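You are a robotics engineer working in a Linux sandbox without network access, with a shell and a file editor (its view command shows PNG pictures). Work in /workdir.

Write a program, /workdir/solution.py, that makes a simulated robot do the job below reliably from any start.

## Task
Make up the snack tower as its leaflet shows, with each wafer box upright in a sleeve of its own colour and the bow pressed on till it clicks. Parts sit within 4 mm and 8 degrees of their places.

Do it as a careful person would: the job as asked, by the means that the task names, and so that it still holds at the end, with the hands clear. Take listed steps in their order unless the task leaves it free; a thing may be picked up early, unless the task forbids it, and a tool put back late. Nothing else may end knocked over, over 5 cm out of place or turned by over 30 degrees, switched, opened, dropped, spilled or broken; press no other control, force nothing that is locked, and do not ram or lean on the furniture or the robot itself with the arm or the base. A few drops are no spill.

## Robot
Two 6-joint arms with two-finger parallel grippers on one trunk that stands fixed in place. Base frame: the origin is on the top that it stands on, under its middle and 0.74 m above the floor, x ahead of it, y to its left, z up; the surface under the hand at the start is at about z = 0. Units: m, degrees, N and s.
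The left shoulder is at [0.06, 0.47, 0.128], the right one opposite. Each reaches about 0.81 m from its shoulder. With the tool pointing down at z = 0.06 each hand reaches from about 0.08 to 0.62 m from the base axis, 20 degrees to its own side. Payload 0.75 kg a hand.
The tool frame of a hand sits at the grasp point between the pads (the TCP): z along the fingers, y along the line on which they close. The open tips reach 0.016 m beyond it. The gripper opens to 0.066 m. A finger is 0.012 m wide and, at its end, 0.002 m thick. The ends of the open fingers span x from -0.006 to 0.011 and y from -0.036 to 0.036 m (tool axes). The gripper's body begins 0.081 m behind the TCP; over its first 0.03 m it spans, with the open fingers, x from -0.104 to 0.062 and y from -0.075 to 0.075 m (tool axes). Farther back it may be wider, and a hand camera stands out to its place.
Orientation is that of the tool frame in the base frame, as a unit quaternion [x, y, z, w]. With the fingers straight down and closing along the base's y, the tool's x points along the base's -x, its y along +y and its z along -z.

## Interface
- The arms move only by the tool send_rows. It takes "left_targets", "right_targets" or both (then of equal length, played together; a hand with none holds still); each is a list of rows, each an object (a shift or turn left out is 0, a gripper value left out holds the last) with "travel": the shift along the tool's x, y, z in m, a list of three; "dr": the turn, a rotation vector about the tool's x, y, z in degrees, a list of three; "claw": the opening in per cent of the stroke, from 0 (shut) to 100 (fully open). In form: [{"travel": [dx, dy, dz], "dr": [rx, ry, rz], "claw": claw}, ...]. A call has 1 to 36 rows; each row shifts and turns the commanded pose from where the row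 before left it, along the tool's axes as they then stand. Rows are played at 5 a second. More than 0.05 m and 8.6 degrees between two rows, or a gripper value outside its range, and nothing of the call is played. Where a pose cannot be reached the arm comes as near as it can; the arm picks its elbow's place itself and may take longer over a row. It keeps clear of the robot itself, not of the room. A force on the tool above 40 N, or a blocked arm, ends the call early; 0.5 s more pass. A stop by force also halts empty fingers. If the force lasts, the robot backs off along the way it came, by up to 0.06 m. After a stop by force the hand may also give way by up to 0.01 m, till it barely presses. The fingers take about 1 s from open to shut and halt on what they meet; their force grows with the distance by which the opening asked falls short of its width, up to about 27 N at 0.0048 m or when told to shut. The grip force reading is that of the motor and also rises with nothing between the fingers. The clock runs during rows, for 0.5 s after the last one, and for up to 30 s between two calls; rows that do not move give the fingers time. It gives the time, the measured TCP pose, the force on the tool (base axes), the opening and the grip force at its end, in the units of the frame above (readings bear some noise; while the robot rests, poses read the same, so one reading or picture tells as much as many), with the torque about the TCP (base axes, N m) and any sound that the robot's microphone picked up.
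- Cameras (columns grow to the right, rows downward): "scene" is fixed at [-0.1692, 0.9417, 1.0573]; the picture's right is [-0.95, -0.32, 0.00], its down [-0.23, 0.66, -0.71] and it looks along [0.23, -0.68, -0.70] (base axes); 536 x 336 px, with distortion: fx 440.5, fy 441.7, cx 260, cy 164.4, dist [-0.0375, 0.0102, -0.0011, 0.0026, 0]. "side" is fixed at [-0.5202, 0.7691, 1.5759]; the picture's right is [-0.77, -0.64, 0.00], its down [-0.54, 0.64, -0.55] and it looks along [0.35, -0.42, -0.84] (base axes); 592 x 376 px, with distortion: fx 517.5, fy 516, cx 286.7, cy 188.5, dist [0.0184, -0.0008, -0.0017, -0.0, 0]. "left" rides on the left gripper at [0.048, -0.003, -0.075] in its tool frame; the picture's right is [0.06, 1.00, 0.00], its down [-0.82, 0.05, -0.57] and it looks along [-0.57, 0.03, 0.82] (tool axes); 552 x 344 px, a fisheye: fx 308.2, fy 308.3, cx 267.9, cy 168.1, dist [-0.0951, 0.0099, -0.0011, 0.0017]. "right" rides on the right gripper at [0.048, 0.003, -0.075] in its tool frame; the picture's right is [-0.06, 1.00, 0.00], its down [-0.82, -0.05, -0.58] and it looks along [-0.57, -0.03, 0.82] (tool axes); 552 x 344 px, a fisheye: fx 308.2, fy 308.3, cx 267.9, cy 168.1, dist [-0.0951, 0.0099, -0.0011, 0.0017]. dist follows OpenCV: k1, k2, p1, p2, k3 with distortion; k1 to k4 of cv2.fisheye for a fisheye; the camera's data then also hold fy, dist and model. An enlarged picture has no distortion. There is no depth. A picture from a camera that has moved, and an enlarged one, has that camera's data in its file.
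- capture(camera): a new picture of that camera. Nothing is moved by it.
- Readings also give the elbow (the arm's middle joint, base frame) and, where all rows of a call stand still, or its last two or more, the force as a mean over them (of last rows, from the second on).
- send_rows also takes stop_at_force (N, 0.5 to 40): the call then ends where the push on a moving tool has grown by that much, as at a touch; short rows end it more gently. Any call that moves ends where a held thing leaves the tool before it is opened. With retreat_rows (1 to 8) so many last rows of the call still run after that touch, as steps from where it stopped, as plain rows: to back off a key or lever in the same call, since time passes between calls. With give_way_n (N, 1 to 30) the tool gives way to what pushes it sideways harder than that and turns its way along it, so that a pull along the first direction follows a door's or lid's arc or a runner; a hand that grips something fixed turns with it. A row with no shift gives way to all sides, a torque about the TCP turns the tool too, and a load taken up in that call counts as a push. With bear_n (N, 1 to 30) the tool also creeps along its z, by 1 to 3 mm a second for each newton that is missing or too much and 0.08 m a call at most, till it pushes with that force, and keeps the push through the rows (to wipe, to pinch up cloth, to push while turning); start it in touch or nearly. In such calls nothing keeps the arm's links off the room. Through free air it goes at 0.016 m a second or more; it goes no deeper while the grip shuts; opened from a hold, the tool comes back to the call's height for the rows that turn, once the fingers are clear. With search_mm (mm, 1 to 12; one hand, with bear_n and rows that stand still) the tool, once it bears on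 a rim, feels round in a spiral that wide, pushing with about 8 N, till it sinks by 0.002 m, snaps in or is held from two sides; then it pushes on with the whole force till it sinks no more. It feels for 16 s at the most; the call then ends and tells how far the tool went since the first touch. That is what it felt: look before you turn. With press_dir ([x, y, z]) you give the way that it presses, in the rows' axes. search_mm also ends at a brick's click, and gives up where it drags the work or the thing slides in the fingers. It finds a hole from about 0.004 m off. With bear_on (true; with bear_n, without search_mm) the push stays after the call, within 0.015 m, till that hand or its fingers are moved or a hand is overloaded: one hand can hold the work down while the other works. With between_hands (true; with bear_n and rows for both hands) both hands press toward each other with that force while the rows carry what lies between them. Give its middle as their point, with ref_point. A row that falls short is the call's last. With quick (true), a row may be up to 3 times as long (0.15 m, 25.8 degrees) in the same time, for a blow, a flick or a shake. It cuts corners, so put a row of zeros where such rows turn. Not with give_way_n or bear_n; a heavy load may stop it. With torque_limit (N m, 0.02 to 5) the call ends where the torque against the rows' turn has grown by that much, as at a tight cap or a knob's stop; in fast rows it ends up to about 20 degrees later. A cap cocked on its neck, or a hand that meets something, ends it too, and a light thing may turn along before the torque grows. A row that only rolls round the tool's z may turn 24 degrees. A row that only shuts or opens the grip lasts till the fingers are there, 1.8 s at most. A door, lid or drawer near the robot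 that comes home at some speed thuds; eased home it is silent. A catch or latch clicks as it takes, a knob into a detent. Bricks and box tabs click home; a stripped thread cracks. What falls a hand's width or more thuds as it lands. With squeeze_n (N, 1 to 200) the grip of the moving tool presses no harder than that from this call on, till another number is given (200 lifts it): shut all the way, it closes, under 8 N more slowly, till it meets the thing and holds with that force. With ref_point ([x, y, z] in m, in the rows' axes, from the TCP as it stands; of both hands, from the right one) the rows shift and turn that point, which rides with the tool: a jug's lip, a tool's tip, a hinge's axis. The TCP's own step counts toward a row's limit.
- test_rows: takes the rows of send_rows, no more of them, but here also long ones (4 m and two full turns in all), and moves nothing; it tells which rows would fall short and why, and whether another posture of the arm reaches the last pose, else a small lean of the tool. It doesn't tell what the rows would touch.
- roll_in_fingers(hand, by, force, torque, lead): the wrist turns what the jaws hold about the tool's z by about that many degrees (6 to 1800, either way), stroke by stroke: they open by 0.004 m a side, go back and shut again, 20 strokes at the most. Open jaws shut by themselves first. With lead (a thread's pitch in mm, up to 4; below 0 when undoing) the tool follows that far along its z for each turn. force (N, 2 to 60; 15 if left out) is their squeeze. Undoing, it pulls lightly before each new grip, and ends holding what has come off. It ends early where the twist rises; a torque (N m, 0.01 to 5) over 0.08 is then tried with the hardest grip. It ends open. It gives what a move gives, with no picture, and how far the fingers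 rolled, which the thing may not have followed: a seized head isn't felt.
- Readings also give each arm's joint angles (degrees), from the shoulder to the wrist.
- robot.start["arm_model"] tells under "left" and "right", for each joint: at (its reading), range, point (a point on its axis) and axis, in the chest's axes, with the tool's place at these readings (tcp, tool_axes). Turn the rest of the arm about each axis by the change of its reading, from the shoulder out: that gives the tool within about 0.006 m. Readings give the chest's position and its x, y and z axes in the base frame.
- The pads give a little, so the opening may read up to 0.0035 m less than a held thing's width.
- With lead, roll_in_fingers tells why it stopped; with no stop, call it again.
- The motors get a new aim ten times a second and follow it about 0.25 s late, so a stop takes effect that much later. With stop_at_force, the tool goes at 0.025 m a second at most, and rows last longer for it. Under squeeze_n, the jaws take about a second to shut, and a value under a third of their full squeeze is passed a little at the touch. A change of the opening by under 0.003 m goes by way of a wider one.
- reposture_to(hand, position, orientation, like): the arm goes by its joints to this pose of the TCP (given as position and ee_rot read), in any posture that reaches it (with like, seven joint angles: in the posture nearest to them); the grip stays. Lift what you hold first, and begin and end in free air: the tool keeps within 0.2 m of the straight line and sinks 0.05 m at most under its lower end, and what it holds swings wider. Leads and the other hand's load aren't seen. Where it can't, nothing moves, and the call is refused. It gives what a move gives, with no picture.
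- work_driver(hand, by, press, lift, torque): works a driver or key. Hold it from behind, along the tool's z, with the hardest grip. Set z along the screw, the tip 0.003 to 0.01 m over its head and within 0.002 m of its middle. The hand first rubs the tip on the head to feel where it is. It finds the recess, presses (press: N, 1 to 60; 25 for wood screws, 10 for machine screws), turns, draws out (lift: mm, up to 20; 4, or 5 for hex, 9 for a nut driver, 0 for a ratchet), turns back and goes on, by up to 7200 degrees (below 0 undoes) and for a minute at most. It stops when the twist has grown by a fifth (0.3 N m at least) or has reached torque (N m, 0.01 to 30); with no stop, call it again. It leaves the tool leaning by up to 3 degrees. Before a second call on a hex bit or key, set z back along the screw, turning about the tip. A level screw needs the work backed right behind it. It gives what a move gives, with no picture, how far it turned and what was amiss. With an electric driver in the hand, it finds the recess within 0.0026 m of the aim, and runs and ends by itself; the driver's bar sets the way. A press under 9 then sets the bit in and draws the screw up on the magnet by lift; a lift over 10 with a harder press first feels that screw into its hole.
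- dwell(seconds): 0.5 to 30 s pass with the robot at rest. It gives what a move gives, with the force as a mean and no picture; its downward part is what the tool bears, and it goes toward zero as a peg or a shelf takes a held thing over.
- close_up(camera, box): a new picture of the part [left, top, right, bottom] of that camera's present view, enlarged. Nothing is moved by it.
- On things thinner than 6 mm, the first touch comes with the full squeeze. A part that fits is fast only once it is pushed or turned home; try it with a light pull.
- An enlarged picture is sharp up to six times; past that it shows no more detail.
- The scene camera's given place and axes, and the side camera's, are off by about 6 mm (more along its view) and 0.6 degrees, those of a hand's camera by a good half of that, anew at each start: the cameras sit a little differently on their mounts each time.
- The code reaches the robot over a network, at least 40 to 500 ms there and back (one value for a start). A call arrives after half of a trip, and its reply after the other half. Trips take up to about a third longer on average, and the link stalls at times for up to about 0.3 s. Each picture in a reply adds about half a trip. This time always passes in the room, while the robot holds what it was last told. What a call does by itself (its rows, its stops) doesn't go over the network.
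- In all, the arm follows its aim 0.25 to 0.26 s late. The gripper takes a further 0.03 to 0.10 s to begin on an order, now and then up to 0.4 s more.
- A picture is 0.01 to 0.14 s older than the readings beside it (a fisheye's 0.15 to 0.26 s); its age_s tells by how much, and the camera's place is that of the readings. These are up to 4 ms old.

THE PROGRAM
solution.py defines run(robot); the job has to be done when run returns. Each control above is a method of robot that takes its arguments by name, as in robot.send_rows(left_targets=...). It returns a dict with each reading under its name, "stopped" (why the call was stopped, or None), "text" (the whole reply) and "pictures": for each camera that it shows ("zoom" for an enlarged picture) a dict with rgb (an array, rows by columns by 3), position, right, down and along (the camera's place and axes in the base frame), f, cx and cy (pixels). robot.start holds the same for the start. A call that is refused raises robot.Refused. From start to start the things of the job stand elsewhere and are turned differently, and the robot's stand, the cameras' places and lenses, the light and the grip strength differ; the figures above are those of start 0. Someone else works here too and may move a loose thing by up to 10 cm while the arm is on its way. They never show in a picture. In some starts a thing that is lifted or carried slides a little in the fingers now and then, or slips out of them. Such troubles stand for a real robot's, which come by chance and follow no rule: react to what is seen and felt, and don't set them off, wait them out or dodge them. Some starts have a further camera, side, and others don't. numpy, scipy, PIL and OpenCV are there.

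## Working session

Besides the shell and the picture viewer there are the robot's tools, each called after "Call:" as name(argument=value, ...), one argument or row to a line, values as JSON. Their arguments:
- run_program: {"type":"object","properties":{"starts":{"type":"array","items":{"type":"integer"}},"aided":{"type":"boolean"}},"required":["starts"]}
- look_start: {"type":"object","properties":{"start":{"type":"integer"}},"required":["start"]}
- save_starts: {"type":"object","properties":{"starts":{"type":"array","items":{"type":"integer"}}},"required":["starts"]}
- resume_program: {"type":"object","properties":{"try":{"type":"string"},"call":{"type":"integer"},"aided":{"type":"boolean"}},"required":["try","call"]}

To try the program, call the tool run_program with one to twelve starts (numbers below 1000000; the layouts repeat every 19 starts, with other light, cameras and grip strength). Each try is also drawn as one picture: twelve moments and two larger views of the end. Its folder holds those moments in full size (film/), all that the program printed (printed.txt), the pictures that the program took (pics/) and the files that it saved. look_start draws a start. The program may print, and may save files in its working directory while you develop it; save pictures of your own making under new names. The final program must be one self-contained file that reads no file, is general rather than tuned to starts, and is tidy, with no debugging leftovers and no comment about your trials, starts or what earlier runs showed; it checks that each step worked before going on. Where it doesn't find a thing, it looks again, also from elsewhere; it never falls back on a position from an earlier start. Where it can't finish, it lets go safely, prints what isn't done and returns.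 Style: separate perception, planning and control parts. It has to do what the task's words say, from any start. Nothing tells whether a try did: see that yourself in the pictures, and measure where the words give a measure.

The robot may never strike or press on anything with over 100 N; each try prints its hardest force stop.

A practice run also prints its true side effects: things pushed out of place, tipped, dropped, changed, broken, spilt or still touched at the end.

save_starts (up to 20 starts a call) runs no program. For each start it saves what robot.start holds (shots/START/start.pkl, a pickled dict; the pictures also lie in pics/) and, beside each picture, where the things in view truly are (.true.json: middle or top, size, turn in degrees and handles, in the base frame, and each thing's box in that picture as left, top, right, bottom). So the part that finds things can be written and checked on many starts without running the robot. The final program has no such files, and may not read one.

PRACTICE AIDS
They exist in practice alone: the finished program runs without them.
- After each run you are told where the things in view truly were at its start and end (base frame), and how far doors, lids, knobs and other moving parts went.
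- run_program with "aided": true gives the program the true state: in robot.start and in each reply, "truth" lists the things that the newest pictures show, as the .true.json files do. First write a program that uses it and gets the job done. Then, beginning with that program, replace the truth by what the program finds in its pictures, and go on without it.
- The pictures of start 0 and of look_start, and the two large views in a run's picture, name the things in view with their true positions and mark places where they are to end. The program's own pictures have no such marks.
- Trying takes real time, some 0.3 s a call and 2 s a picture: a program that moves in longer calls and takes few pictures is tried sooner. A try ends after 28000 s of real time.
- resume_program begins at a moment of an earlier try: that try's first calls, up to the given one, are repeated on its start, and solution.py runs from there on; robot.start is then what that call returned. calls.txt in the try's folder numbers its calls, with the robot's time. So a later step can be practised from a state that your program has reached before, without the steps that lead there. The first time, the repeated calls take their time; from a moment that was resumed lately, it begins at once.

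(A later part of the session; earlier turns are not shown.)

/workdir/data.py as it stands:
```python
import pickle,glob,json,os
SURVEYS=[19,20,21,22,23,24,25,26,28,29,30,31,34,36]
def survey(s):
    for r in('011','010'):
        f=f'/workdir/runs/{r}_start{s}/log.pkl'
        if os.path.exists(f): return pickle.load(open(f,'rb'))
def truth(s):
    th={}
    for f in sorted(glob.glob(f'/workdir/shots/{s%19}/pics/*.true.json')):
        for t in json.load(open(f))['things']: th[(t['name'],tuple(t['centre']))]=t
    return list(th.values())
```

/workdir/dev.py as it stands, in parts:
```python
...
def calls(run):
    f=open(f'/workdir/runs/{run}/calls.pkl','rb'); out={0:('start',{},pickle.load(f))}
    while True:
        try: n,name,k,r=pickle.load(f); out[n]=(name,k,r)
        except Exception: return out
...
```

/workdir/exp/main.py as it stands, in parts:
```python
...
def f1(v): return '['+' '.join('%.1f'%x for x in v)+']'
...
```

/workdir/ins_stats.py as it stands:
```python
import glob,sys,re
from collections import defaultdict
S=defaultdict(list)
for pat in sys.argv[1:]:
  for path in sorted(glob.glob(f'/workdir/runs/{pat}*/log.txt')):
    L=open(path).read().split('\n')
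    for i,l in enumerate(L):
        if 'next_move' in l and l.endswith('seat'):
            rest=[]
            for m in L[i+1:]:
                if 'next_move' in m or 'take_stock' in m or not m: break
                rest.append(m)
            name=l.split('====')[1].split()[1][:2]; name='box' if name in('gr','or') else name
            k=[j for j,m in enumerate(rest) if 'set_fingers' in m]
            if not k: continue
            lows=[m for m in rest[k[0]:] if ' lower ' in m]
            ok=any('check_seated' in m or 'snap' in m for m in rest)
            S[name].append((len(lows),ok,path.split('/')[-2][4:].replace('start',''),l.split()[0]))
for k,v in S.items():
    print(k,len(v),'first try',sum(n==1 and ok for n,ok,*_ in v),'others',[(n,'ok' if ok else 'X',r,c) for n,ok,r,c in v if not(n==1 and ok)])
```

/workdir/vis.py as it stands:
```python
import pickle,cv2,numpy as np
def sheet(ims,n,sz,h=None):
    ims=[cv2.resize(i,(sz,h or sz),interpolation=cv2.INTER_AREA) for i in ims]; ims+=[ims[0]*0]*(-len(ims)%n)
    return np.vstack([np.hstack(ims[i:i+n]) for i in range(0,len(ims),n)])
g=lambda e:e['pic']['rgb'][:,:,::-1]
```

```bash
cd /workdir && for d in runs/031_*; do echo "== $d"; grep -E "PRINT|STOP|REFUSED|END|Traceback|SOUND" $d/log.txt | cut -c1-200; done; python3 ins_stats.py 031
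```

```text
== runs/031_start133
#460 t862 c116 SOUND heard: snap
#638 t1209 c166 END 111111111111 rss 294
== runs/031_start134
#193 t476 c99 STOP send_rows stopped in row 26 (left hand): the held thing left the tool; the commanded pose is now the measured one
#193 t476 c99 SOUND heard: thud
#193 t476 c99 PRINT Trying again: the left arm stopped: stopped in row 26 (left hand): the held thing left the tool; the commanded pose is now the measured one. 
#314 t730 c146 PRINT Trying again: the fingers did not close on the green box. 
#396 t980 c218 PRINT Trying again: the orange box does not show where it was. 
#657 t1560 c330 PRINT Trying again: no way is found to bring a orange box to its place. 
#703 t1706 c364 PRINT Trying again: the orange box does not show where it was. 
#749 t1838 c394 PRINT Trying again: the orange box does not show where it was. 
#971 t2377 c502 SOUND heard: snap
#1142 t2688 c534 END 111111111111 rss 365
== runs/031_start136
#281 t535 c125 PRINT Trying again: the green box does not show where it was. 
#360 t756 c199 REFUSED reposture_to it found no way there; nothing moved
#361 t756 c199 PRINT Trying again: the orange box does not show where it was. 
#758 t1449 c335 PRINT Trying again: the upper tier does not go into its place. 
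#886 t1704 c387 SOUND heard: snap
#1016 t1896 c416 STOP send_rows stopped in row 7 (right hand): the held thing left the tool; the commanded pose is now the measured one
#1016 t1896 c416 PRINT Trying again: the right arm stopped: stopped in row 7 (right hand): the held thing left the tool; the commanded pose is now the measured one. 
#1120 t2104 c451 END 111111111111 rss 383
== runs/031_start142
#141 t319 c61 PRINT Trying again: the green box does not sit in its place. 
#370 t788 c124 PRINT Trying again: the green box slid in the fingers. 
#490 t1030 c156 SOUND heard: snap
#703 t1448 c207 END 111111111111 rss 300
== runs/031_start143
#427 t852 c113 SOUND heard: snap
#606 t1208 c176 PRINT Trying again: the right hand is held up. 
#740 t1506 c224 END 111111111111 rss 306
== runs/031_start144
#449 t837 c146 PRINT Trying again: the upper tier does not show where it was. 
#564 t1085 c191 SOUND heard: snap
#725 t1356 c226 END 111111111111 rss 373
== runs/031_start145
#365 t588 c85 SOUND heard: snap
#452 t715 c109 PRINT Trying again: the right arm finds no free way. 
#595 t994 c151 END 111111111111 rss 300
== runs/031_start146
#181 t383 c98 REFUSED reposture_to it found no way there; nothing moved
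#185 t388 c98 PRINT Trying again: the left hand is held up. 
#228 t505 c127 REFUSED reposture_to it found no way there; nothing moved
#251 t536 c130 PRINT Trying again: the left hand is held up. 
#349 t761 c185 REFUSED reposture_to it found no way there; nothing moved
#353 t766 c185 PRINT Trying again: the left hand is held up. 
#456 t938 c220 REFUSED reposture_to it found no way there; nothing moved
#460 t943 c221 PRINT Trying again: the left hand is held up. 
#549 t1118 c259 PRINT Trying again: the fingers were held up above the orange box. 
#626 t1226 c269 PRINT Trying again: the fingers were held up above the orange box. 
#636 t1237 c270 PRINT Trying again: the fingers were held up above the orange box. 
#645 t1248 c272 PRINT Trying again: the fingers were held up above the orange box. 
#695 t1364 c301 PRINT Trying again: the fingers were held up above the orange box. 
#704 t1375 c303 PRINT Trying again: the fingers were held up above the orange box. 
#712 t1390 c305 PRINT Trying again: the fingers were held up above the orange box. 
#798 t1604 c366 PRINT Trying again: the fingers were held up above the orange box. 
#807 t1616 c368 PRINT Trying again: the fingers were held up above the orange box. 
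#815 t1631 c370 PRINT Trying again: the fingers were held up above the orange box. 
#866 t1740 c398 PRINT Trying again: the fingers were held up above the orange box. 
#875 t1756 c400 PRINT Trying again: the fingers were held up above the orange box. 
#886 t1774 c402 PRINT Trying again: the fingers were held up above the orange box. 
#936 t1890 c431 PRINT Trying again: the fingers were held up above the orange box. 
#944 t1905 c432 PRINT Trying again: the fingers were held up above the orange box. 
#952 t1921 c435 PRINT Trying again: the fingers were held up above the orange box. 
#957 t1929 c435 END 011111000000 rss 384
== runs/031_start149
#405 t701 c104 SOUND heard: snap
#482 t812 c116 PRINT Trying again: the fingers were held up above the tube. 
#611 t1048 c155 END 111111111111 rss 301
== runs/031_start150
#573 t940 c145 PRINT Trying again: the bow does not show where it was. 
#647 t1093 c182 SOUND heard: snap
#845 t1398 c222 END 111111111111 rss 312
box 61 first try 52 others [(3, 'ok', '133', '#173'), (4, 'ok', '134', '#70'), (1, 'X', '142', '#105'), (1, 'X', '142', '#351'), (2, 'ok', '143', '#235'), (1, 'X', '146', '#226'), (3, 'ok', '146', '#394'), (4, 'ok', '150', '#104'), (4, 'ok', '150', '#285')]
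up 10 first try 9 others [(10, 'X', '136', '#554')]
bo 9 first try 9 others []
tu 37 first try 36 others [(1, 'X', '145', '#437')]
```

```bash
cd /workdir && grep -E "====|PRINT|take_stock|review_tower|confirm|END" runs/031_start146/log.txt | cut -c1-260
```

```text
#70 t153 c28 review_tower q0.54 n3378 
#70 t153 c55 take_stock base [270.8 5.6 8.8] -121.0; gr[374.1 365.7 10.0]L gr[25.4 180.3 47.5] gr[-56.0 127.7 47.5] or[140.1 370.0 47.5] or[215.5 173.8 56.5] or[205.8 334.6 47.5] tu[233.5 -426.4 38.0] tu[163.8 -373.3 38.0] tu[26.9 -303.2 38.0] tu[111.3 -257.4 
#106 t263 c70 review_tower q0.54 n3264 
#106 t263 c87 take_stock base [270.5 6.4 9.1] -121.0; gr[373.2 363.4 10.5]L gr[25.9 181.3 47.5] gr[-56.4 127.6 47.5] or[139.7 369.8 47.5] or[215.5 173.5 56.5] or[205.1 335.0 47.5] tu[234.1 -425.4 38.0] tu[164.1 -373.1 38.0] tu[27.3 -303.5 38.0] tu[110.7 -256.5
#106 t263 c88 next_move ==== left gr[25.9 181.3 47.5] w44 lean0 cost0.8 -> [213.8 -24.9 64.2] seat
#110 t288 c89 confirm gr[25.9 181.3 47.5] True q0.74 n62 [2.1 0.9 -3.4 0.4 -0.0 1.0]
#143 t327 c92 next_move ==== left or[215.5 173.5 56.5] w44 lean0 cost0.8 -> [329.3 37.0 65.1] seat
#147 t334 c93 confirm or[215.5 173.5 56.5] True q0.71 n62 [1.4 2.4 -0.0 -0.0 -0.3 0.6]
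#179 t373 c96 next_move ==== left gr[-56.4 127.6 47.5] w16 lean4 cost0.9 -> [270.6 68.7 66.3] seat
#182 t383 c98 confirm gr[-56.4 127.6 47.5] True q0.84 n24 [3.2 2.2 -1.6 -0.0 0.0 -0.8]
#185 t388 c98 PRINT Trying again: the left hand is held up. 
#226 t485 c116 review_tower q0.52 n3022 0.96 0.79
#226 t485 c121 confirm gr[-53.2 129.7 47.5] True q0.67 n241 [-0.7 -1.7 -1.0 -0.1 0.3 -1.7]
#226 t485 c122 confirm or[205.1 335.0 47.5] True q0.66 n239 [3.0 -1.2 2.0 0.1 -0.1 0.9]
#226 t485 c126 take_stock base [270.9 5.9 11.4] -121.1; gr[373.7 366.2 10.3]L gr[-53.9 128.0 47.5] or[143.1 368.6 47.5] or[208.1 333.9 47.5] tu[234.2 -426.0 38.0] tu[164.9 -372.7 38.0] tu[28.3 -304.5 38.0] tu[112.6 -258.6 47.0] up[333.8 -224.2 45.5] bo[512.7 2
#226 t485 c126 next_move ==== left gr[-53.9 128.0 47.5] w16 lean-4 cost0.9 -> [271.8 70.1 67.1] seat
#229 t505 c127 confirm gr[-53.9 128.0 47.5] True q0.79 n62 [1.1 0.6 -3.2 0.4 -0.4 1.5]
#251 t536 c130 PRINT Trying again: the left hand is held up. 
#310 t647 c148 review_tower q0.51 n2303 0.98 0.85
#310 t647 c153 confirm or[143.1 368.6 47.5] True q0.72 n240 [-1.8 2.0 -2.2 0.2 -0.3 -0.9]
#310 t647 c154 confirm tu[28.3 -304.5 38.0] True q0.50 n154 [-2.5 2.0 -0.5 -0.1 -0.0 -0.1]
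#310 t647 c156 confirm bo[512.7 220.2 23.0] False q0.29 n188 [0.0 -2.0 0.6 0.1 -0.1 0.1]
#310 t647 c159 take_stock base [269.1 3.2 9.5] -120.8; gr[372.4 364.0 11.2]L or[141.3 370.6 47.5] or[205.9 335.4 47.5] tu[231.9 -427.1 38.0] tu[165.0 -375.4 38.0] tu[25.7 -302.4 38.0] tu[111.2 -259.9 47.0] up[333.2 -224.2 45.5] gr[-54.3 141.9 47.5] missing [0,
#347 t740 c173 review_tower q0.44 n2884 0.98 0.81
#347 t740 c184 take_stock base [271.4 5.7 11.5] -120.8; gr[374.0 363.1 10.0]L or[141.7 369.5 47.5] or[206.3 334.6 47.5] tu[233.6 -424.8 38.0] tu[165.1 -372.9 38.0] tu[28.2 -302.9 38.0] tu[111.4 -257.5 47.0] up[333.2 -224.0 45.5] gr[-53.4 142.6 47.5] bo[513.5 2
#347 t740 c185 next_move ==== left gr[-53.4 142.6 47.5] w16 lean11 cost1.0 -> [272.2 69.9 67.2] seat
#350 t761 c185 confirm gr[-53.4 142.6 47.5] True q0.81 n62 [2.7 1.1 -3.3 0.2 -0.3 2.3]
#353 t766 c185 PRINT Trying again: the left hand is held up. 
#394 t840 c201 review_tower q0.43 n2694 0.92 0.84
#394 t840 c211 take_stock base [269.4 4.0 8.4] -121.0; gr[373.0 364.2 10.4]L or[139.2 368.0 47.5] or[204.8 332.1 47.5] tu[232.4 -426.2 38.0] tu[163.3 -373.8 38.0] tu[26.2 -303.7 38.0] tu[110.7 -258.1 47.0] up[333.3 -225.3 45.5] gr[-54.7 141.6 47.5] bo[512.6 22
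#394 t840 c212 next_move ==== left or[204.8 332.1 47.5] w44 lean8 cost1.4 -> [214.3 37.1 64.0] seat
#398 t858 c213 confirm or[204.8 332.1 47.5] True q0.77 n62 [0.9 1.6 -1.5 -0.1 -0.2 -0.6]
#454 t930 c219 next_move ==== left gr[-54.7 141.6 47.5] w16 lean4 cost1.5 -> [273.2 68.8 64.5] seat
#457 t938 c221 confirm gr[-54.7 141.6 47.5] True q0.80 n62 [4.2 2.0 -3.6 0.4 -0.4 1.0]
#460 t943 c221 PRINT Trying again: the left hand is held up. 
#501 t1028 c238 review_tower q0.36 n3071 0.97 0.89 0.77
#501 t1028 c244 confirm or[139.2 368.0 47.5] True q0.41 n264 [0.8 0.1 1.6 0.5 -0.4 2.7]
#501 t1028 c244 confirm tu[163.3 -373.8 38.0] True q0.58 n197 [0.2 2.7 -0.6 -0.2 0.1 0.0]
#501 t1028 c248 take_stock base [270.0 3.9 12.5] -120.9; gr[372.5 365.6 10.1]L or[140.0 368.1 47.5] tu[233.1 -424.8 38.0] tu[163.4 -371.0 38.0] tu[28.8 -301.0 38.0] tu[114.1 -255.6 47.0] up[334.8 -222.5 45.5] gr[-54.6 141.6 47.5] bo[512.2 221.1 23.0] missing [
#501 t1028 c248 next_move ==== left gr[-54.6 141.6 47.5] w16 lean-4 cost1.5 -> [270.8 68.2 68.1] seat
#505 t1050 c249 confirm gr[-54.6 141.6 47.5] True q0.84 n43 [4.4 1.7 -3.4 0.0 -0.3 1.7]
#540 t1103 c257 confirm gr[372.5 365.6 10.1]L True q0.70 n110 [2.0 -0.1 1.4 0.2 -0.4 0.6]
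#540 t1103 c259 next_move ==== left or[140.0 368.1 47.5] w44 lean10 cost3.4 -> [229.2 377.4 47.4] ground
#544 t1111 c259 confirm or[140.0 368.1 47.5] True q0.79 n62 [1.5 2.1 -2.7 0.1 -0.1 -0.3]
#549 t1118 c259 PRINT Trying again: the fingers were held up above the orange box. 
#549 t1118 c262 next_move ==== left gr[374.5 365.5 9.7]L w44 lean-55 cost4.2 -> [439.1 366.1 47.4] ground
#553 t1128 c262 confirm gr[374.5 365.5 9.7]L True q0.63 n54 [-0.3 -1.7 3.1 0.9 2.0 0.1]
#573 t1158 c264 next_move ==== left gr[439.1 366.1 47.4] w16 lean11 cost1.8 -> [327.2 -28.6 66.5] seat
#577 t1166 c264 confirm gr[439.1 366.1 47.4] True q0.87 n66 [0.1 2.4 2.6 -0.0 -0.2 -2.2]
#617 t1212 c268 next_move ==== left or[141.5 370.2 47.5] w44 lean-14 cost4.8 -> [269.6 -60.2 67.1] seat
#621 t1220 c269 confirm or[141.5 370.2 47.5] True q0.53 n35 [-1.1 -1.0 -2.6 -0.1 -0.1 -1.5]
#626 t1226 c269 PRINT Trying again: the fingers were held up above the orange box. 
#626 t1226 c269 next_move ==== left or[140.4 369.2 47.5] w44 lean-7 cost4.8 -> [269.6 -60.2 67.1] seat
#630 t1230 c270 confirm or[140.4 369.2 47.5] True q0.71 n62 [0.1 -0.6 -3.8 -0.1 -0.1 0.4]
#636 t1237 c270 PRINT Trying again: the fingers were held up above the orange box. 
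#636 t1237 c271 next_move ==== left or[140.5 368.6 47.5] w44 lean-10 cost4.3 -> [229.2 377.4 47.4] ground
#640 t1242 c272 confirm or[140.5 368.6 47.5] True q0.70 n49 [0.0 0.6 -4.2 0.0 -0.1 -0.5]
#645 t1248 c272 PRINT Trying again: the fingers were held up above the orange box. 
#686 t1338 c291 review_tower q0.43 n2598 0.83 0.96 0.87 0.91 0.85
#686 t1338 c297 confirm tu[163.4 -371.0 38.0] True q0.65 n194 [-1.3 -1.4 0.0 -0.3 -0.0 0.1]
#686 t1338 c297 confirm tu[114.1 -255.6 47.0] True q0.53 n197 [-1.7 -3.8 -2.5 -0.2 -0.4 0.4]
#686 t1338 c299 take_stock base [270.4 4.4 7.6] -121.0; or[139.7 369.3 47.5] tu[232.8 -424.0 38.0] tu[162.2 -372.4 38.0] tu[26.6 -302.1 38.0] tu[112.4 -259.4 47.0] up[332.5 -223.8 45.5] bo[512.2 220.5 23.0] missing [0, 0, 0, 0, 0] filled 011111000000
#686 t1338 c300 next_move ==== left or[139.7 369.3 47.5] w44 lean8 cost5.1 -> [269.1 -60.1 63.0] seat
#690 t1358 c301 confirm or[139.7 369.3 47.5] True q0.81 n62 [1.6 0.5 -2.8 0.1 -0.2 2.7]
#695 t1364 c301 PRINT Trying again: the fingers were held up above the orange box. 
#695 t1364 c302 next_move ==== left or[141.3 369.8 47.5] w44 lean10 cost4.5 -> [219.1 375.6 47.4] ground
#699 t1369 c303 confirm or[141.3 369.8 47.5] True q0.81 n62 [-0.0 0.4 -3.3 0.0 -0.1 -0.0]
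#704 t1375 c303 PRINT Trying again: the fingers were held up above the orange box. 
#704 t1375 c304 next_move ==== left or[141.3 370.2 47.5] w44 lean-10 cost5.2 -> [219.1 375.6 47.4] ground
#707 t1384 c305 confirm or[141.3 370.2 47.5] True q0.65 n52 [-0.4 -1.3 -3.7 -0.0 -0.1 -1.6]
#712 t1390 c305 PRINT Trying again: the fingers were held up above the orange box. 
#753 t1480 c322 review_tower q0.42 n3196 0.90 0.96 0.85 0.87 0.68
#753 t1480 c330 confirm up[332.5 -223.8 45.5] False q0.32 n2084 [0.8 -1.3 3.3 -0.0 -0.4 0.8]
#753 t1480 c330 confirm bo[512.2 220.5 23.0] False q0.23 n208 [1.7 -1.9 0.4 0.1 -0.1 -0.0]
#753 t1480 c334 take_stock base [270.5 4.6 11.0] -120.7; or[139.1 366.3 47.5] tu[234.3 -424.2 38.0] tu[166.0 -372.4 38.0] tu[28.5 -305.1 38.0] tu[113.8 -257.0 47.0] up[332.9 -226.3 45.5] missing [0, 0, 0, 0, 1] filled 011111000000
#789 t1574 c351 review_tower q0.40 n3051 0.81 0.94 0.97 0.83 0.81
#789 t1574 c364 take_stock base [271.2 4.0 8.1] -121.0; or[141.1 366.1 47.5] tu[234.7 -425.6 38.0] tu[164.5 -372.1 38.0] tu[27.5 -303.7 38.0] tu[111.1 -257.8 47.0] up[334.6 -222.9 45.5] bo[515.4 218.0 23.0] missing [0, 0, 0, 0, 0] filled 011111000000
#789 t1574 c365 next_move ==== left or[141.1 366.1 47.5] w44 lean8 cost4.8 -> [270.1 -60.1 63.9] seat
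#793 t1598 c366 confirm or[141.1 366.1 47.5] True q0.81 n62 [0.4 3.9 -3.0 0.1 -0.2 1.0]
#798 t1604 c366 PRINT Trying again: the fingers were held up above the orange box. 
#798 t1604 c367 next_move ==== left or[141.4 370.0 47.5] w44 lean10 cost5.2 -> [221.4 373.6 47.6] ground
#802 t1609 c368 confirm or[141.4 370.0 47.5] True q0.80 n62 [-0.2 0.0 -3.1 0.0 -0.2 0.1]
#807 t1616 c368 PRINT Trying again: the fingers were held up above the orange box. 
#807 t1616 c369 next_move ==== left or[141.2 370.0 47.5] w44 lean-10 cost5.7 -> [221.4 373.6 47.6] ground
#810 t1625 c370 confirm or[141.2 370.0 47.5] True q0.68 n49 [-0.7 -1.2 -4.0 -0.0 -0.2 -1.7]
#815 t1631 c370 PRINT Trying again: the fingers were held up above the orange box. 
#856 t1712 c387 review_tower q0.38 n2673 0.80 0.92 0.86 0.71 0.84
#856 t1712 c396 confirm bo[515.4 218.0 23.0] True q0.39 n164 [-4.7 1.6 0.9 -0.1 -0.2 -0.1]
#856 t1712 c396 take_stock base [269.6 4.5 12.9] -120.8; or[139.6 368.6 47.5] tu[232.9 -424.3 38.0] tu[164.1 -370.3 38.0] tu[29.1 -302.2 38.0] tu[111.7 -260.3 47.0] up[333.3 -223.4 45.5] bo[510.7 219.6 23.0] missing [0, 0, 0, 0, 0] filled 011111000000
#856 t1712 c397 next_move ==== left or[139.6 368.6 47.5] w44 lean10 cost5.4 -> [229.4 377.8 47.6] ground
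#860 t1732 c398 confirm or[139.6 368.6 47.5] True q0.78 n62 [1.4 1.5 -2.9 0.1 -0.1 -0.3]
#866 t1740 c398 PRINT Trying again: the fingers were held up above the orange box. 
#866 t1740 c399 next_move ==== left or[141.0 370.1 47.5] w44 lean-10 cost6.4 -> [229.4 377.8 47.6] ground
#870 t1749 c400 confirm or[141.0 370.1 47.5] True q0.62 n48 [-0.3 -1.0 -3.9 0.0 -0.1 -1.7]
#875 t1756 c400 PRINT Trying again: the fingers were held up above the orange box. 
#875 t1756 c401 next_move ==== left or[140.7 369.1 47.5] w44 lean10 cost6.5 -> [229.4 377.8 47.6] ground
#879 t1766 c402 confirm or[140.7 369.1 47.5] True q0.80 n62 [0.5 1.1 -3.4 0.0 -0.1 1.8]
#886 t1774 c402 PRINT Trying again: the fingers were held up above the orange box. 
#927 t1864 c421 review_tower q0.42 n2854 0.84 0.90 0.70 0.86 0.59
#927 t1864 c425 confirm or[141.2 370.2 47.5] True q0.47 n215 [-2.1 -0.6 1.3 0.8 -0.2 1.5]
#927 t1864 c426 confirm tu[232.9 -424.3 38.0] True q0.57 n177 [2.2 0.5 -1.2 0.2 -0.8 -0.3]
#927 t1864 c429 take_stock base [269.5 3.3 11.5] -120.7; or[139.2 369.6 47.5] tu[235.1 -423.7 38.0] tu[164.4 -372.3 38.0] tu[27.3 -303.5 38.0] tu[111.5 -257.6 47.0] up[333.8 -224.0 45.5] bo[512.3 220.0 23.0] missing [0, 0, 0, 0, 0] filled 011111000000
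#927 t1864 c430 next_move ==== left or[139.2 369.6 47.5] w44 lean-10 cost6.7 -> [229.3 376.3 47.6] ground
#931 t1884 c431 confirm or[139.2 369.6 47.5] True q0.61 n52 [1.5 -0.6 -3.0 -0.0 -0.2 -3.2]
#936 t1890 c431 PRINT Trying again: the fingers were held up above the orange box. 
#936 t1890 c432 next_move ==== left or[140.7 368.9 47.5] w44 lean10 cost7.0 -> [229.3 376.3 47.6] ground
#939 t1898 c432 confirm or[140.7 368.9 47.5] True q0.77 n62 [0.5 0.9 -3.6 0.0 0.0 1.8]
#944 t1905 c432 PRINT Trying again: the fingers were held up above the orange box. 
#944 t1905 c434 next_move ==== left or[141.2 369.9 47.5] w44 lean-10 cost7.5 -> [229.3 376.3 47.6] ground
#947 t1914 c435 confirm or[141.2 369.9 47.5] True q0.65 n52 [-0.8 -1.0 -3.3 -0.0 -0.1 -1.7]
#952 t1921 c435 PRINT Trying again: the fingers were held up above the orange box. 
#957 t1929 c435 END 011111000000 rss 384
```

```bash
cd /workdir && cat dev.py | head -60; sed -n 1,260p src/g_planning.py
```

```text
import glob,pickle,time,sys
for f in sorted(glob.glob('/workdir/src/[a-y]_*.py')): exec(compile(open(f).read(),f,'exec'))
from data import *
from vis import sheet
np.set_printoptions(linewidth=200,suppress=True,precision=2)
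def rpose(r,h): return pose(r[h+'_position'],Rotation.from_quat(r[h+'_ee_rot']).as_matrix())
def draw(view,srcs,sc=1.5,im=None,col=(255,255,0)):
    if im is None: im=cv2.resize(np.ascontiguousarray(view.picture['rgb'][:,:,::-1]),None,fx=sc,fy=sc,interpolation=cv2.INTER_CUBIC)
    for e,T in srcs:
        P,D,_=e(view,T)
        if not len(P): continue
        k=view.seen[view.index(view.project(P))]; P=P[k];D=D[k]
        for a,b in zip(view.project(P-D*9e-4),view.project(P+D*9e-4)): cv2.line(im,tuple((((a+.5)*sc-.5)*16).astype(int)),tuple((((b+.5)*sc-.5)*16).astype(int)),col,1,cv2.LINE_AA,4)
    return im
MM=np.r_[[1e3]*3,[1/DEG]*3]
import devlib
NOM={h:pose([.048,-.003*SIDES[h],-.074],rot_exp(np.radians(r))) for h,r in (('left',[-28.09,-26.41,83.65]),('right',[-26.85,-28.51,90.21]))}
def survey_shots(s):
    log,mv=survey(s); out={}
    for h in SIDES:
        qs=[m[3] for m in mv if m[0]==h][-8:-1]
        out[h]=[(e['pic'],joints_for(h,devlib.fk(h,q))) for e,q in zip([e for e in log if e['cam']==h],qs)]
    return out
def refine_dims(build,g,items,names,rounds=5,span=3,fixed=()):
    """items: [view,pose]; build(g)->Shape"""
    g=np.array(g,float)
    for it in range(rounds):
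        S=build(g); n=len(g); A=np.diag([1e12 if k in fixed else 1/.003**2 for k in names]); b=np.zeros(n); Q=[]
        Sd=[build(g+1e-7*v) for v in np.eye(n)]
        for item in items:
            v=item[0]; f=fit_edges(shape_edges(S),item[1],[v],doubt(.01,3),(span*2,span)); item[1]=T=f.pose; Q.append(f.quality)
            allp=lambda S:joined([s.edges(v.eye) for s in S.at(T)])[0]
            P0=allp(S); P,D,C=shape_edges(S)(v,T); idx=np.array([np.abs(P0-p).sum(1).argmin() for p in P]); sh=v.seen[v.index(v.project(P))]
            off,st,jac,_=trace_edges(v,P,D,C,T[:3,3],span); vt=st*np.exp(-.5*(off/(span/2))**2); k=vt.argmax(1); r=off[np.arange(len(k)),k]; w=vt.max(1)
            cols=[]
            for s in Sd:
                P1=allp(s); cols.append((((P1-P0)/1e-7)[idx][sh]*jac[:,:3]).sum(1) if len(P1)==len(P0) else 0*r)
            J=np.c_[np.array(cols).T,jac]; H=J.T@(J*w[:,None]); gg=J.T@(w*r); H[n:,n:]+=np.diag(1/doubt(.01,3)**2); K=H[:n,n:]@np.linalg.inv(H[n:,n:]); A+=H[:n,:n]-K@H[n:,:n]; b+=gg[:n]-K@gg[n:]
        g=g+np.linalg.solve(A,b); print(' '.join('%s %.2f'%(k,x*1e3) for k,x in zip(names,g)),'q %.3f'%np.mean(Q))
    return g
def survey_views(s):
    cal=pickle.load(open('/workdir/cal.pkl','rb')); hands={h:HandEye(h,NOM[h]) for h in SIDES}
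    for h in SIDES: vars(hands[h]).update(cal[s][0][h])
    return [hands[h].view(Shot(p,q,.066)) for h,v in survey_shots(s).items() for p,q in v],cal[s][1]
def mosaic(views,T,xs,ys):
    P=apply(T,grid(xs,ys,[0])); ims=[]
    for v in views:
        u=v.project(P).astype(np.float32); im=cv2.remap(v.picture['rgb'].astype(np.float32),u[:,0].reshape(len(xs),-1),u[:,1].reshape(len(xs),-1),cv2.INTER_LINEAR)
        im[~v.seen[v.index(u)].reshape(len(xs),-1)]=np.nan; ims.append(im)
    return np.nan_to_num(np.nanmedian(ims,0)).astype(np.uint8)[:,:,::-1].copy()
def calls(run):
    f=open(f'/workdir/runs/{run}/calls.pkl','rb'); out={0:('start',{},pickle.load(f))}
    while True:
        try: n,name,k,r=pickle.load(f); out[n]=(name,k,r)
        except Exception: return out
exec(open('/workdir/exp/main.py').read().split('def instrument')[0])
def state(run,n): return load_state(f'/workdir/runs/{run}/state_{n}.pkl',None)
def view_at(C,n,job):
    name,k,r=C[n]; arm=job.arms[k['camera']]; m=n
    while arm.side+'_position' not in C[m][2]: m-=1


# ======================================================================
# Planning: clearances, routes, viewpoints and grasps
# ======================================================================

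PAD = np.array([0.004, 0.0, 0.006])
SIGHT_LINE = rot_y(-18 * DEG)
LONGEST_REACH = 0.59
TOUCHING = -0.005
DRAWN_IN = np.radians([0, -42, 105, 0, 114, 0])
# How much longer the ways by a waypoint count for each one of them that is found blocked.
DETOUR = 0.03


class Room:
    """The solids that an arm has to keep clear of, besides the table."""

    def __init__(self, solids):
        self.solids = solids + ROBOT_STAND
        self.low, self.high = np.array([(s.corners.min(0), s.corners.max(0)) for s in self.solids]).transpose(1, 0, 2)

    def gap(self, points, margins, enough=0.03):
        """The least room that the points have beyond their margins; more than `enough` is not told apart."""
        reach = (margins + enough)[:, None]
        least = min(enough, (points[:, 2] - margins).min())
        inside = np.all((points + reach > self.low[:, None]) & (points - reach < self.high[:, None]), axis=2)
        for index in np.flatnonzero(inside.any(1)):
            near = inside[index]
            least = min(least, (self.solids[index].distance(points[near]) - margins[near]).min())
        return least

    def clearance(self, side, q, opening, load=None):
        """The room round an arm at the joints q; load holds points of a held thing in the tool's axes."""
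        elbow, wrist, R = arm_points(side, q)
        tool = pose(wrist + R[:, 2] * HAND, R)
        fingers, hand = apply(tool, finger_points(opening)), apply(tool, HAND_POINTS)
        groups = [(fingers, 0.001), (hand, 0.008), (np.linspace(wrist, (elbow + wrist) / 2, 5), 0.04)]
        if load is not None:
            groups.append((apply(tool, load), 0.001))
        gap = self.gap(*joined([(points, np.full(len(points), margin)) for points, margin in groups]))
        return min(gap, foot_gap(side, fingers), foot_gap(side, hand) + 0.004)

    def admits(self, side, tool, opening):
        q = joints_for(side, tool)
        return q[2] > LOWEST[2] - 6 * DEG and self.clearance(side, q, opening) > TOUCHING

    def in_sight(self, eye, points):
        """Which of the points nothing hides from the eye."""
        return cast(self.solids, eye, unit(points - eye))[0] > np.linalg.norm(points - eye, axis=1) - 0.002


def resting_place(side):
    return pose([0.25, 0.45 * SIDES[side], 0.3], pointing_down())


def strain(q):
    """A cost for joint angles near their limits; infinite beyond them."""
    if not within_limits(q):
        return np.inf
    return float(np.sum(np.maximum(0, 1 - np.minimum(q - LOWEST, HIGHEST - q) / (25 * DEG)) ** 2))


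def raised(side, T, height):
    """The pose lifted to at least this height, and drawn toward the shoulder as far as that needs."""
    T = shifted(T, UP * max(0, height - T[2, 3]))
    wrist = T[:3, 3] - T[:3, 2] * HAND - shoulder(side)
    reach = np.sqrt(max(0.01, LONGEST_REACH ** 2 - wrist[2] ** 2))
    return shifted(T, np.r_[wrist[:2] * min(0, reach / norm(wrist[:2]) - 1), 0])


def straight(side, A, B, length=0.02):
    """Joint angles along the straight line from one pose to another."""
    step = step_between(A, B)
    count = int(np.ceil(max(norm(step[:3]) / length, norm(step[3:]) / (4 * DEG), 1)))
    return [joints_for(side, nudged(A, step * share)) for share in np.arange(1, count + 1) / count]


def joint_steps(side, a, b, length=0.04, turn=7 * DEG):
    """Even steps from joints a to joints b, each short enough for one row."""
    probes = [tool_pose(side, q) for q in np.linspace(a, b, 7)]
    steps = [step_between(A, B) for A, B in zip(probes, probes[1:])]
    count = max(np.abs(b - a).max() / (1.5 * turn), *(6 * max(norm(s[:3]) / length, norm(s[3:]) / turn) for s in steps))
    return list(np.linspace(a, b, int(count) + 2)[1:])


def waypoints(side, ends):
    """Joint angles that a path may go by: above and near its ends, and drawn in toward the shoulder."""
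    tools, rest = [tool_pose(side, end) for end in ends], joints_for(side, resting_place(side))
    stops = [joints_for(side, raised(side, T, T[2, 3] + rise)) for T in tools for rise in np.arange(0.03, 0.26, 0.04)]
    for end in ends:
        stops += [end + RANDOM.normal([0, -0.25, 0, 0, 0, 0], 0.2) * size for size in np.linspace(0.3, 1.3, 30)]
        stops += [end + (rest - end) * RANDOM.uniform(0, 1, 6) for _ in range(15)]
        stops += [end + (DRAWN_IN - end) * share * [0, 1, 1, roll, 1, 0] for share in (0.4, 0.7, 1) for roll in (0, 1)]
    return [stop for stop in stops + [rest] if within_limits(stop)]


def route(side, q, goal, room, opening, load=None):
    """A short path to a tool pose that keeps its distance and crosses the table high up; None if there is none."""
    ends = np.array([q, joints_for(side, goal)])
    places = [tool_pose(side, end)[:2, 3] for end in ends]
    needs = [min(0.008, room.clearance(side, end, opening, load) - 0.002) for end in ends]
    if needs[1] < TOUCHING - 0.002:
        return None

    def safe(joints):
        at = tool_pose(side, joints)[:2, 3]
        need = min(0.02, *(least + 0.2 * norm(at - place) for least, place in zip(needs, places)))
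        return room.clearance(side, joints, opening, load) > need

    nodes = np.array([*ends, *filter(safe, waypoints(side, ends))])
    poses = np.array([tool_pose(side, node) for node in nodes])
    lowest = np.array([apply(T, finger_points(opening) if load is None else load)[:, 2].min() for T in poses])
    low = np.clip((0.13 - np.minimum.outer(lowest, lowest)) / 0.04, 0, 1)
    cost = (cdist(poses[:, :3, 3], poses[:, :3, 3]) + 0.1 * cdist(nodes, nodes) + 0.02
            + 5 * low * cdist(poses[:, :2, 3], poses[:, :2, 3]))
    checked = {}
    for _ in range(400):
        after, chain = dijkstra(cost, indices=1, return_predecessors=True)[1], [0]
        while chain[-1] > -1 and chain[-1] != 1:
            chain.append(after[chain[-1]])
        if chain[-1] < 0:
            break
        legs = list(zip(chain, chain[1:]))
        for a, b in legs:
            if (a, b) not in checked:
                checked[a, b] = all(map(safe, RANDOM.permutation(joint_steps(side, nodes[a], nodes[b], 0.015))))
            if not checked[a, b]:
                cost[a, b] = cost[b, a] = np.inf
                cost[[a, b]] += DETOUR
                break
        else:
            return [step for a, b in legs for step in joint_steps(side, nodes[a], nodes[b])]
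    return None


def sighting_pose(mount, target, distance, elevation, azimuth, roll):
    """The tool pose at which the camera sees the target just above the fingertips, looking along azimuth."""
    R = pointing_down(azimuth, elevation - 90 * DEG) @ rot_z(roll)
    return pose(target - R[:, 2] * distance - R @ SIGHT_LINE.T @ mount[:3, 3], R @ SIGHT_LINE.T)


def viewpoints(camera, q, groups, room, distances, elevations, avoid):
    """Tool poses that aim the camera at the first group of points and show all groups, the best first.

    They look from another side than the eyes in `avoid`.
    """
    side, target, points, options = camera.side, groups[0].mean(0), np.concatenate(groups), []
    cuts = np.cumsum([len(group) for group in groups])[:-1]
    for distance, elevation, azimuth in grid(distances, np.radians(elevations), np.arange(0, 360, 22.5) * DEG):
        toward = rot_z(azimuth) @ rot_y(elevation)[:, 0]
        poses = [sighting_pose(camera.mount, target, distance, elevation, azimuth, roll)
                 for roll in np.arange(0, 360, 45) * DEG]
        poses = [(T, joints) for T in poses for joints in [joints_for(side, T)] if within_limits(joints)]
        in_sight = room.in_sight(target - toward * distance, points) if poses else None
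        nearness = max([unit(target - eye) @ toward for eye in avoid], default=0)
        for T, joints in poses:
            showing = np.split(in_sight & camera.view_from(T).shows(points), cuts)
            shown = np.prod([group.mean() + 0.01 for group in showing])
            effort = strain(joints) + 0.4 * np.abs(joints - q).max() + 0.5 * abs(joints[3])
            options.append((effort - 3 * np.log(shown) + 6 * max(0, nearness - 0.5) + 10 * distance, T, joints))
    options.sort(key=lambda option: option[0])
    return (T for _, T, joints in options if room.clearance(side, joints, STROKE) > 0.022)


def gauging_poses(camera, seating, height, shape, slip, host, solids):
    """Tool poses high over a seat, the best first: they show the host, and the held part against other colours."""
    def merit(T):
        edges = held_edges(shape, solids)(camera.view_from(T), T @ slip)[0]
        shown = camera.view_from(T).shows(apply(host.pose, host.shape.points)).mean()
        return len(edges) + 30 * shown - 60 * norm((T - seating)[:2, 3])

    shifts = grid([-0.04, 0, 0.04], [-0.04, 0, 0.04], [0])
    return sorted((raised(camera.side, shifted(seating, shift), height) for shift in shifts), key=merit, reverse=True)


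def outlook(camera, q, points, need, room):
    """A tool pose from which the camera shows the points that need it most, and how well it shows each."""
    side, options = camera.side, []
    chance = need * (np.linalg.norm(points - shoulder(side), axis=1) < 0.65)
    for target in RANDOM.choice(points, 250, p=chance / chance.sum()):
        angles = RANDOM.uniform([50 * DEG, -np.pi, -np.pi], [85 * DEG, np.pi, np.pi])
        T = sighting_pose(camera.mount, target, RANDOM.uniform(0.27, 0.38), *angles)
        joints = joints_for(side, T)
        if within_limits(joints):
            distance = np.linalg.norm(points - apply(T, camera.mount[:3, 3]), axis=1)
            shown = camera.view_from(T).shows(points) * np.minimum(1, 0.36 / distance) ** 3
            options.append((need @ shown / (3 + strain(joints) + 0.3 * np.abs(joints - q).max()), T, joints, shown))
    for _, T, joints, shown in sorted(options, key=lambda option: -option[0]):
        if room.clearance(side, joints, STROKE) > 0.02:
            return T, shown
    return None, np.zeros(len(points))


@dataclass(eq=False)
class Grip:
    """A way to hold a part: the tool's pose in the part's axes, and the width between the pads (0 for a push)."""

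    tool: np.ndarray
    width: float
    cost: float
    play: float = 0.016

    @property
    def opening(self):
        return min(STROKE, self.width + self.play)

    @property
    def release(self):
        return self.width + 0.008


def grips(width, spin, heights, leans, cost=0.0, shyness=(0,)):
    """Grips across the part's axis; a shy one stays that far short, so that the fingertips clear the table."""
    found = []
    for height, lean, shy in grid(heights, np.radians(leans), shyness):
        R = pointing_down(spin * DEG, lean)
        awkward = min(lean ** 2, 0.7 + 10 * abs(height))
        found.append(Grip(pose(UP * height - R @ (PAD + UP * shy), R), width, cost + awkward + 100 * shy))
    return found


def cramped(choice, offsets):
    """The same grips with barely open fingers and off the part's middle, for parts that stand in a tight place."""
    return [Grip(grip.tool @ pose([offset, 0, 0]), grip.width, grip.cost + 2, 0.009)
            for grip in choice for offset in offsets]


def pushes(shape):
    """Places for the fingertips behind either end of a lying part, with the back of a finger toward it."""
    return [Grip(pose(UP * height - R @ [0.0045, 0, 0.013], R), 0.0, 0.0)
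            for height, spin, flip in grid([shape.bottom - 0.026, shape.top + 0.026], range(0, 180, 10), [90, -90])
            for R in [rot_z(spin * DEG) @ rot_x(flip * DEG)]]


@dataclass
class Grips:
    """The grips with which a part is fitted to the tower, stood up from lying, laid elsewhere, and pushed."""

    fitting: list
    standing: list = ()
    laying: list = ()
    pushing: list = ()


STEEP, SQUARE, SHY = (-65, -55, -45, 45, 55, 65), (-120, -90, -65, 65, 90, 120), (0, 0.003, 0.006)
ALONG = np.array([-1, -0.5, 0, 0.5, 1])
BOX_GRIPS = Grips(grips(0.016, 90, [0.0345], [-4, 4, 11]) + grips(0.044, 0, [0.0345], [-14, -7, 0, 8, 16], 0.3),
                  grips(0.016, 90, [0.03, 0.015], STEEP) + grips(0.044, 0, [0.03, 0.015], STEEP, 0, SHY)
                  + cramped(grips(0.016, 90, [0.041], [-25, -10, 10, 25]), (-0.015, 0.015))
                  + cramped(grips(0.044, 0, [0.041], [-25, -10, 10, 25]), (-0.003, 0.003)),
                  grips(0.016, 90, 0.032 * ALONG, SQUARE) + grips(0.044, 0, 0.032 * ALONG, SQUARE, 0, SHY),
                  pushes(GREEN_BOX))
GRIPS = {
    GREEN_BOX: BOX_GRIPS,
    ORANGE_BOX: BOX_GRIPS,
    TUBE: Grips(grips(0.022, 0, [0.027], [-9, 0], 0, (0, 0.004)) + grips(0.022, 0, [0.027], [-17, 7], 0.25, (0, 0.004)),
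                grips(0.022, 0, [0.022, 0.01], STEEP, 0, SHY)
                + cramped(grips(0.022, 0, [0.031], [-30, -15, 15, 30]), [0]),
                grips(0.022, 0, 0.024 * ALONG, SQUARE, 0, SHY), pushes(TUBE)),
```

```bash
cd /workdir && export OMP_NUM_THREADS=1 OPENBLAS_NUM_THREADS=1 && cat > e9.py <<'E'
exec(open('/workdir/dev.py').read())
C=calls('031_start146')
for n in list(range(180,186))+list(range(246,252))+list(range(541,550))+list(range(618,627))+list(range(687,696)):
    _,name,k,r=C[n]
    t=[l for l in r.get('text','').split('\n') if 'short' in l or 'meet' in l or 'reach' in l]
    print(n,name,f1(np.array(r['left_position'])*1e3) if 'left_position' in r else '',r.get('left_ft_force'),r.get('left_gripper_width'),r.get('left_joint angles'),t)
E
python3 e9.py | cut -c1-420
```

```text
Traceback (most recent call last):
  File "/workdir/e9.py", line 4, in <module>
    _,name,k,r=C[n]
    ^^^^^^^^^^
ValueError: not enough values to unpack (expected 4, got 3)
```

```bash
cd /workdir && export OMP_NUM_THREADS=1 OPENBLAS_NUM_THREADS=1 && sed -i 's/_,name,k,r=C\[n\]/name,k,r=C[n]/' e9.py && python3 e9.py | cut -c1-520
```

```text
180 send_rows [335.2 40.4 148.7] [2.7, -3.7, 0.0] 0.0322 [58.4, 33.3, 0.0, 56.3, -2.5, 91.6, 86.6] []
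181 send_rows [-39.5 121.3 187.7] [2.2, 5.7, -3.1] 0.0322 [109.3, -1.6, 0.0, 100.0, -6.2, 77.7, 10.9] ["left hand out of reach, approached as far as the arm can: row 26 (row 26: the arm would meet the robot's body; short by 0.02 m and 4.0 degrees)"]
182 capture  None None None []
183 send_rows [-30.7 119.7 164.5] [-0.5, -0.5, 3.6] 0.0322 [108.0, -1.1, 0.0, 104.0, -6.6, 73.0, 9.3] ["left hand out of reach, approached as far as the arm can: row 4 (row 4: the arm would meet the robot's body; short by 0.004 m and 1.0 degrees)"]
184 send_rows [-32.2 120.5 167.1] [1.7, 5.6, -2.1] 0.0322 [108.2, -1.3, 0.0, 103.6, -6.4, 73.4, 8.9] []
185 send_rows [-19.0 129.8 256.2] [-0.5, -0.9, -4.0] 0.0322 [109.8, -11.2, 0.0, 98.9, -12.0, 78.6, 6.5] []
246 capture  None None None []
247 send_rows [290.7 88.7 130.2] [0.8, -2.3, 2.4] 0.0153 [58.8, 21.6, 0.0, 79.1, 0.1, 83.6, -122.5] []
248 capture  None None None []
249 send_rows [288.9 87.7 133.6] [-3.4, 6.2, -3.3] 0.0153 [59.0, 21.7, 0.0, 78.4, 0.1, 84.5, -121.7] []
250 send_rows [288.9 87.5 133.8] [-3.4, 5.1, -3.1] 0.0153 [59.1, 21.7, 0.0, 78.3, 0.1, 84.5, -121.7] []
251 send_rows [296.3 101.6 156.5] [-1.8, 3.2, -3.1] 0.0153 [58.3, 20.1, 0.0, 76.5, -2.1, 89.0, -122.3] []
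541 send_rows [354.6 408.3 104.0] [-1.5, -0.1, 2.5] 0.0528 [-0.9, -9.8, 0.0, 128.3, 23.2, 57.0, -81.4] []
542 send_rows [143.5 362.2 141.8] [0.9, -0.1, 2.2] 0.0528 [59.6, -34.5, 0.0, 138.3, -5.1, 86.4, -21.0] []
543 reposture_to [143.7 362.8 141.1] [-0.9, -0.2, 1.9] 0.0528 [59.5, -34.5, 0.0, 138.4, -5.1, 86.5, -21.2] []
544 capture  None None None []
545 send_rows [145.8 367.5 117.1] [-1.2, -1.0, 2.7] 0.0528 [58.0, -33.5, 0.0, 142.6, -5.4, 81.1, -22.7] []
546 send_rows [145.8 367.9 107.3] [-1.1, -0.8, 3.6] 0.0528 [57.9, -32.7, 0.0, 144.1, -5.4, 78.8, -22.7] []
547 send_rows [146.4 367.0 101.1] [-0.2, 0.5, 3.5] 0.0528 [57.9, -31.8, 0.0, 144.9, -5.4, 77.2, -22.5] ["left hand out of reach, approached as far as the arm can: row 1 (row 1: the arm would meet the robot's body; short by 0.004 m and 0.0 degrees)"]
548 send_rows [146.3 367.1 100.9] [0.0, 0.3, 3.4] 0.0528 [57.9, -31.8, 0.0, 144.9, -5.4, 77.2, -22.5] ["left hand out of reach, approached as far as the arm can: row 1 (row 1: the arm would meet the robot's body; short by 0.01 m and 0.0 degrees)"]
549 send_rows [148.1 364.6 157.5] [-0.5, -2.1, -3.5] 0.0528 [58.0, -35.7, 0.0, 135.9, -5.4, 89.3, -23.0] []
618 send_rows [141.1 377.8 139.6] [1.0, 0.2, 3.2] 0.0242 [59.7, -34.1, 0.0, 139.2, -6.7, 89.5, 158.9] []
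619 reposture_to [143.9 375.6 136.1] [-1.0, 0.7, 2.9] 0.0242 [59.4, -33.1, 0.0, 139.3, -6.9, 88.5, 158.7] []
620 send_rows [144.1 376.2 135.7] [-1.3, -0.2, 2.5] 0.0603 [59.0, -32.9, 0.0, 139.3, -6.9, 88.5, 158.4] []
621 capture  None None None []
622 send_rows [143.3 375.3 111.8] [-0.2, -0.5, 2.8] 0.0603 [59.5, -31.8, 0.0, 143.4, -6.9, 82.4, 157.8] []
623 send_rows [142.6 376.5 102.7] [-0.1, 0.4, 3.4] 0.0603 [59.5, -31.1, 0.0, 144.8, -6.9, 80.4, 157.7] []
624 send_rows [142.5 376.6 102.5] [-0.4, -0.6, 4.4] 0.0603 [59.5, -31.1, 0.0, 144.8, -6.9, 80.4, 157.7] ["left hand out of reach, approached as far as the arm can: row 1 (row 1: the arm would meet the robot's body; short by 0.011 m and 0.0 degrees)"]
625 send_rows [142.5 376.7 102.4] [-0.5, 0.9, 2.4] 0.0603 [59.5, -31.1, 0.0, 144.9, -6.9, 80.4, 157.7] ["left hand out of reach, approached as far as the arm can: row 1 (row 1: the arm would meet the robot's body; short by 0.01 m and 0.0 degrees)"]
626 send_rows [143.9 376.5 165.6] [1.2, -0.2, -4.1] 0.0603 [59.4, -35.8, 0.0, 134.9, -7.1, 94.2, 156.0] []
687 send_rows [245.5 454.4 297.7] [0.9, 0.9, 0.2] 0.0596 [5.9, -30.3, 0.0, 104.8, -1.1, 106.4, 5.9] []
688 send_rows [144.3 369.1 135.4] [0.1, 1.4, 3.6] 0.0596 [57.4, -37.2, 0.0, 140.8, -4.8, 84.3, -25.9] []
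689 reposture_to [143.2 368.0 134.7] [-0.1, 1.5, 0.4] 0.0596 [58.0, -37.0, 0.0, 140.8, -4.8, 84.3, -25.6] []
690 capture  None None None []
691 send_rows [144.1 369.7 109.6] [-0.9, 0.2, 3.0] 0.0596 [57.1, -35.2, 0.0, 144.8, -4.8, 78.6, -23.0] []
692 send_rows [144.2 369.9 101.4] [-1.5, -1.0, 4.3] 0.0596 [57.1, -34.1, 0.0, 145.9, -4.8, 76.8, -23.0] []
693 send_rows [144.1 370.0 101.2] [-1.5, -0.6, 3.8] 0.0596 [57.1, -34.1, 0.0, 146.0, -4.8, 76.8, -23.0] ["left hand out of reach, approached as far as the arm can: row 1 (row 1: the arm would meet the robot's body; short by 0.009 m and 0.0 degrees)"]
694 send_rows [144.1 370.2 101.1] [-1.1, 0.3, 3.2] 0.0596 [57.1, -34.1, 0.0, 146.0, -4.8, 76.8, -23.0] ["left hand out of reach, approached as far as the arm can: row 1 (row 1: the arm would meet the robot's body; short by 0.009 m and 0.0 degrees)"]
695 send_rows [145.5 369.2 165.2] [-1.4, -1.8, -4.3] 0.0596 [56.9, -38.2, 0.0, 135.5, -4.8, 90.7, -24.3] []
```

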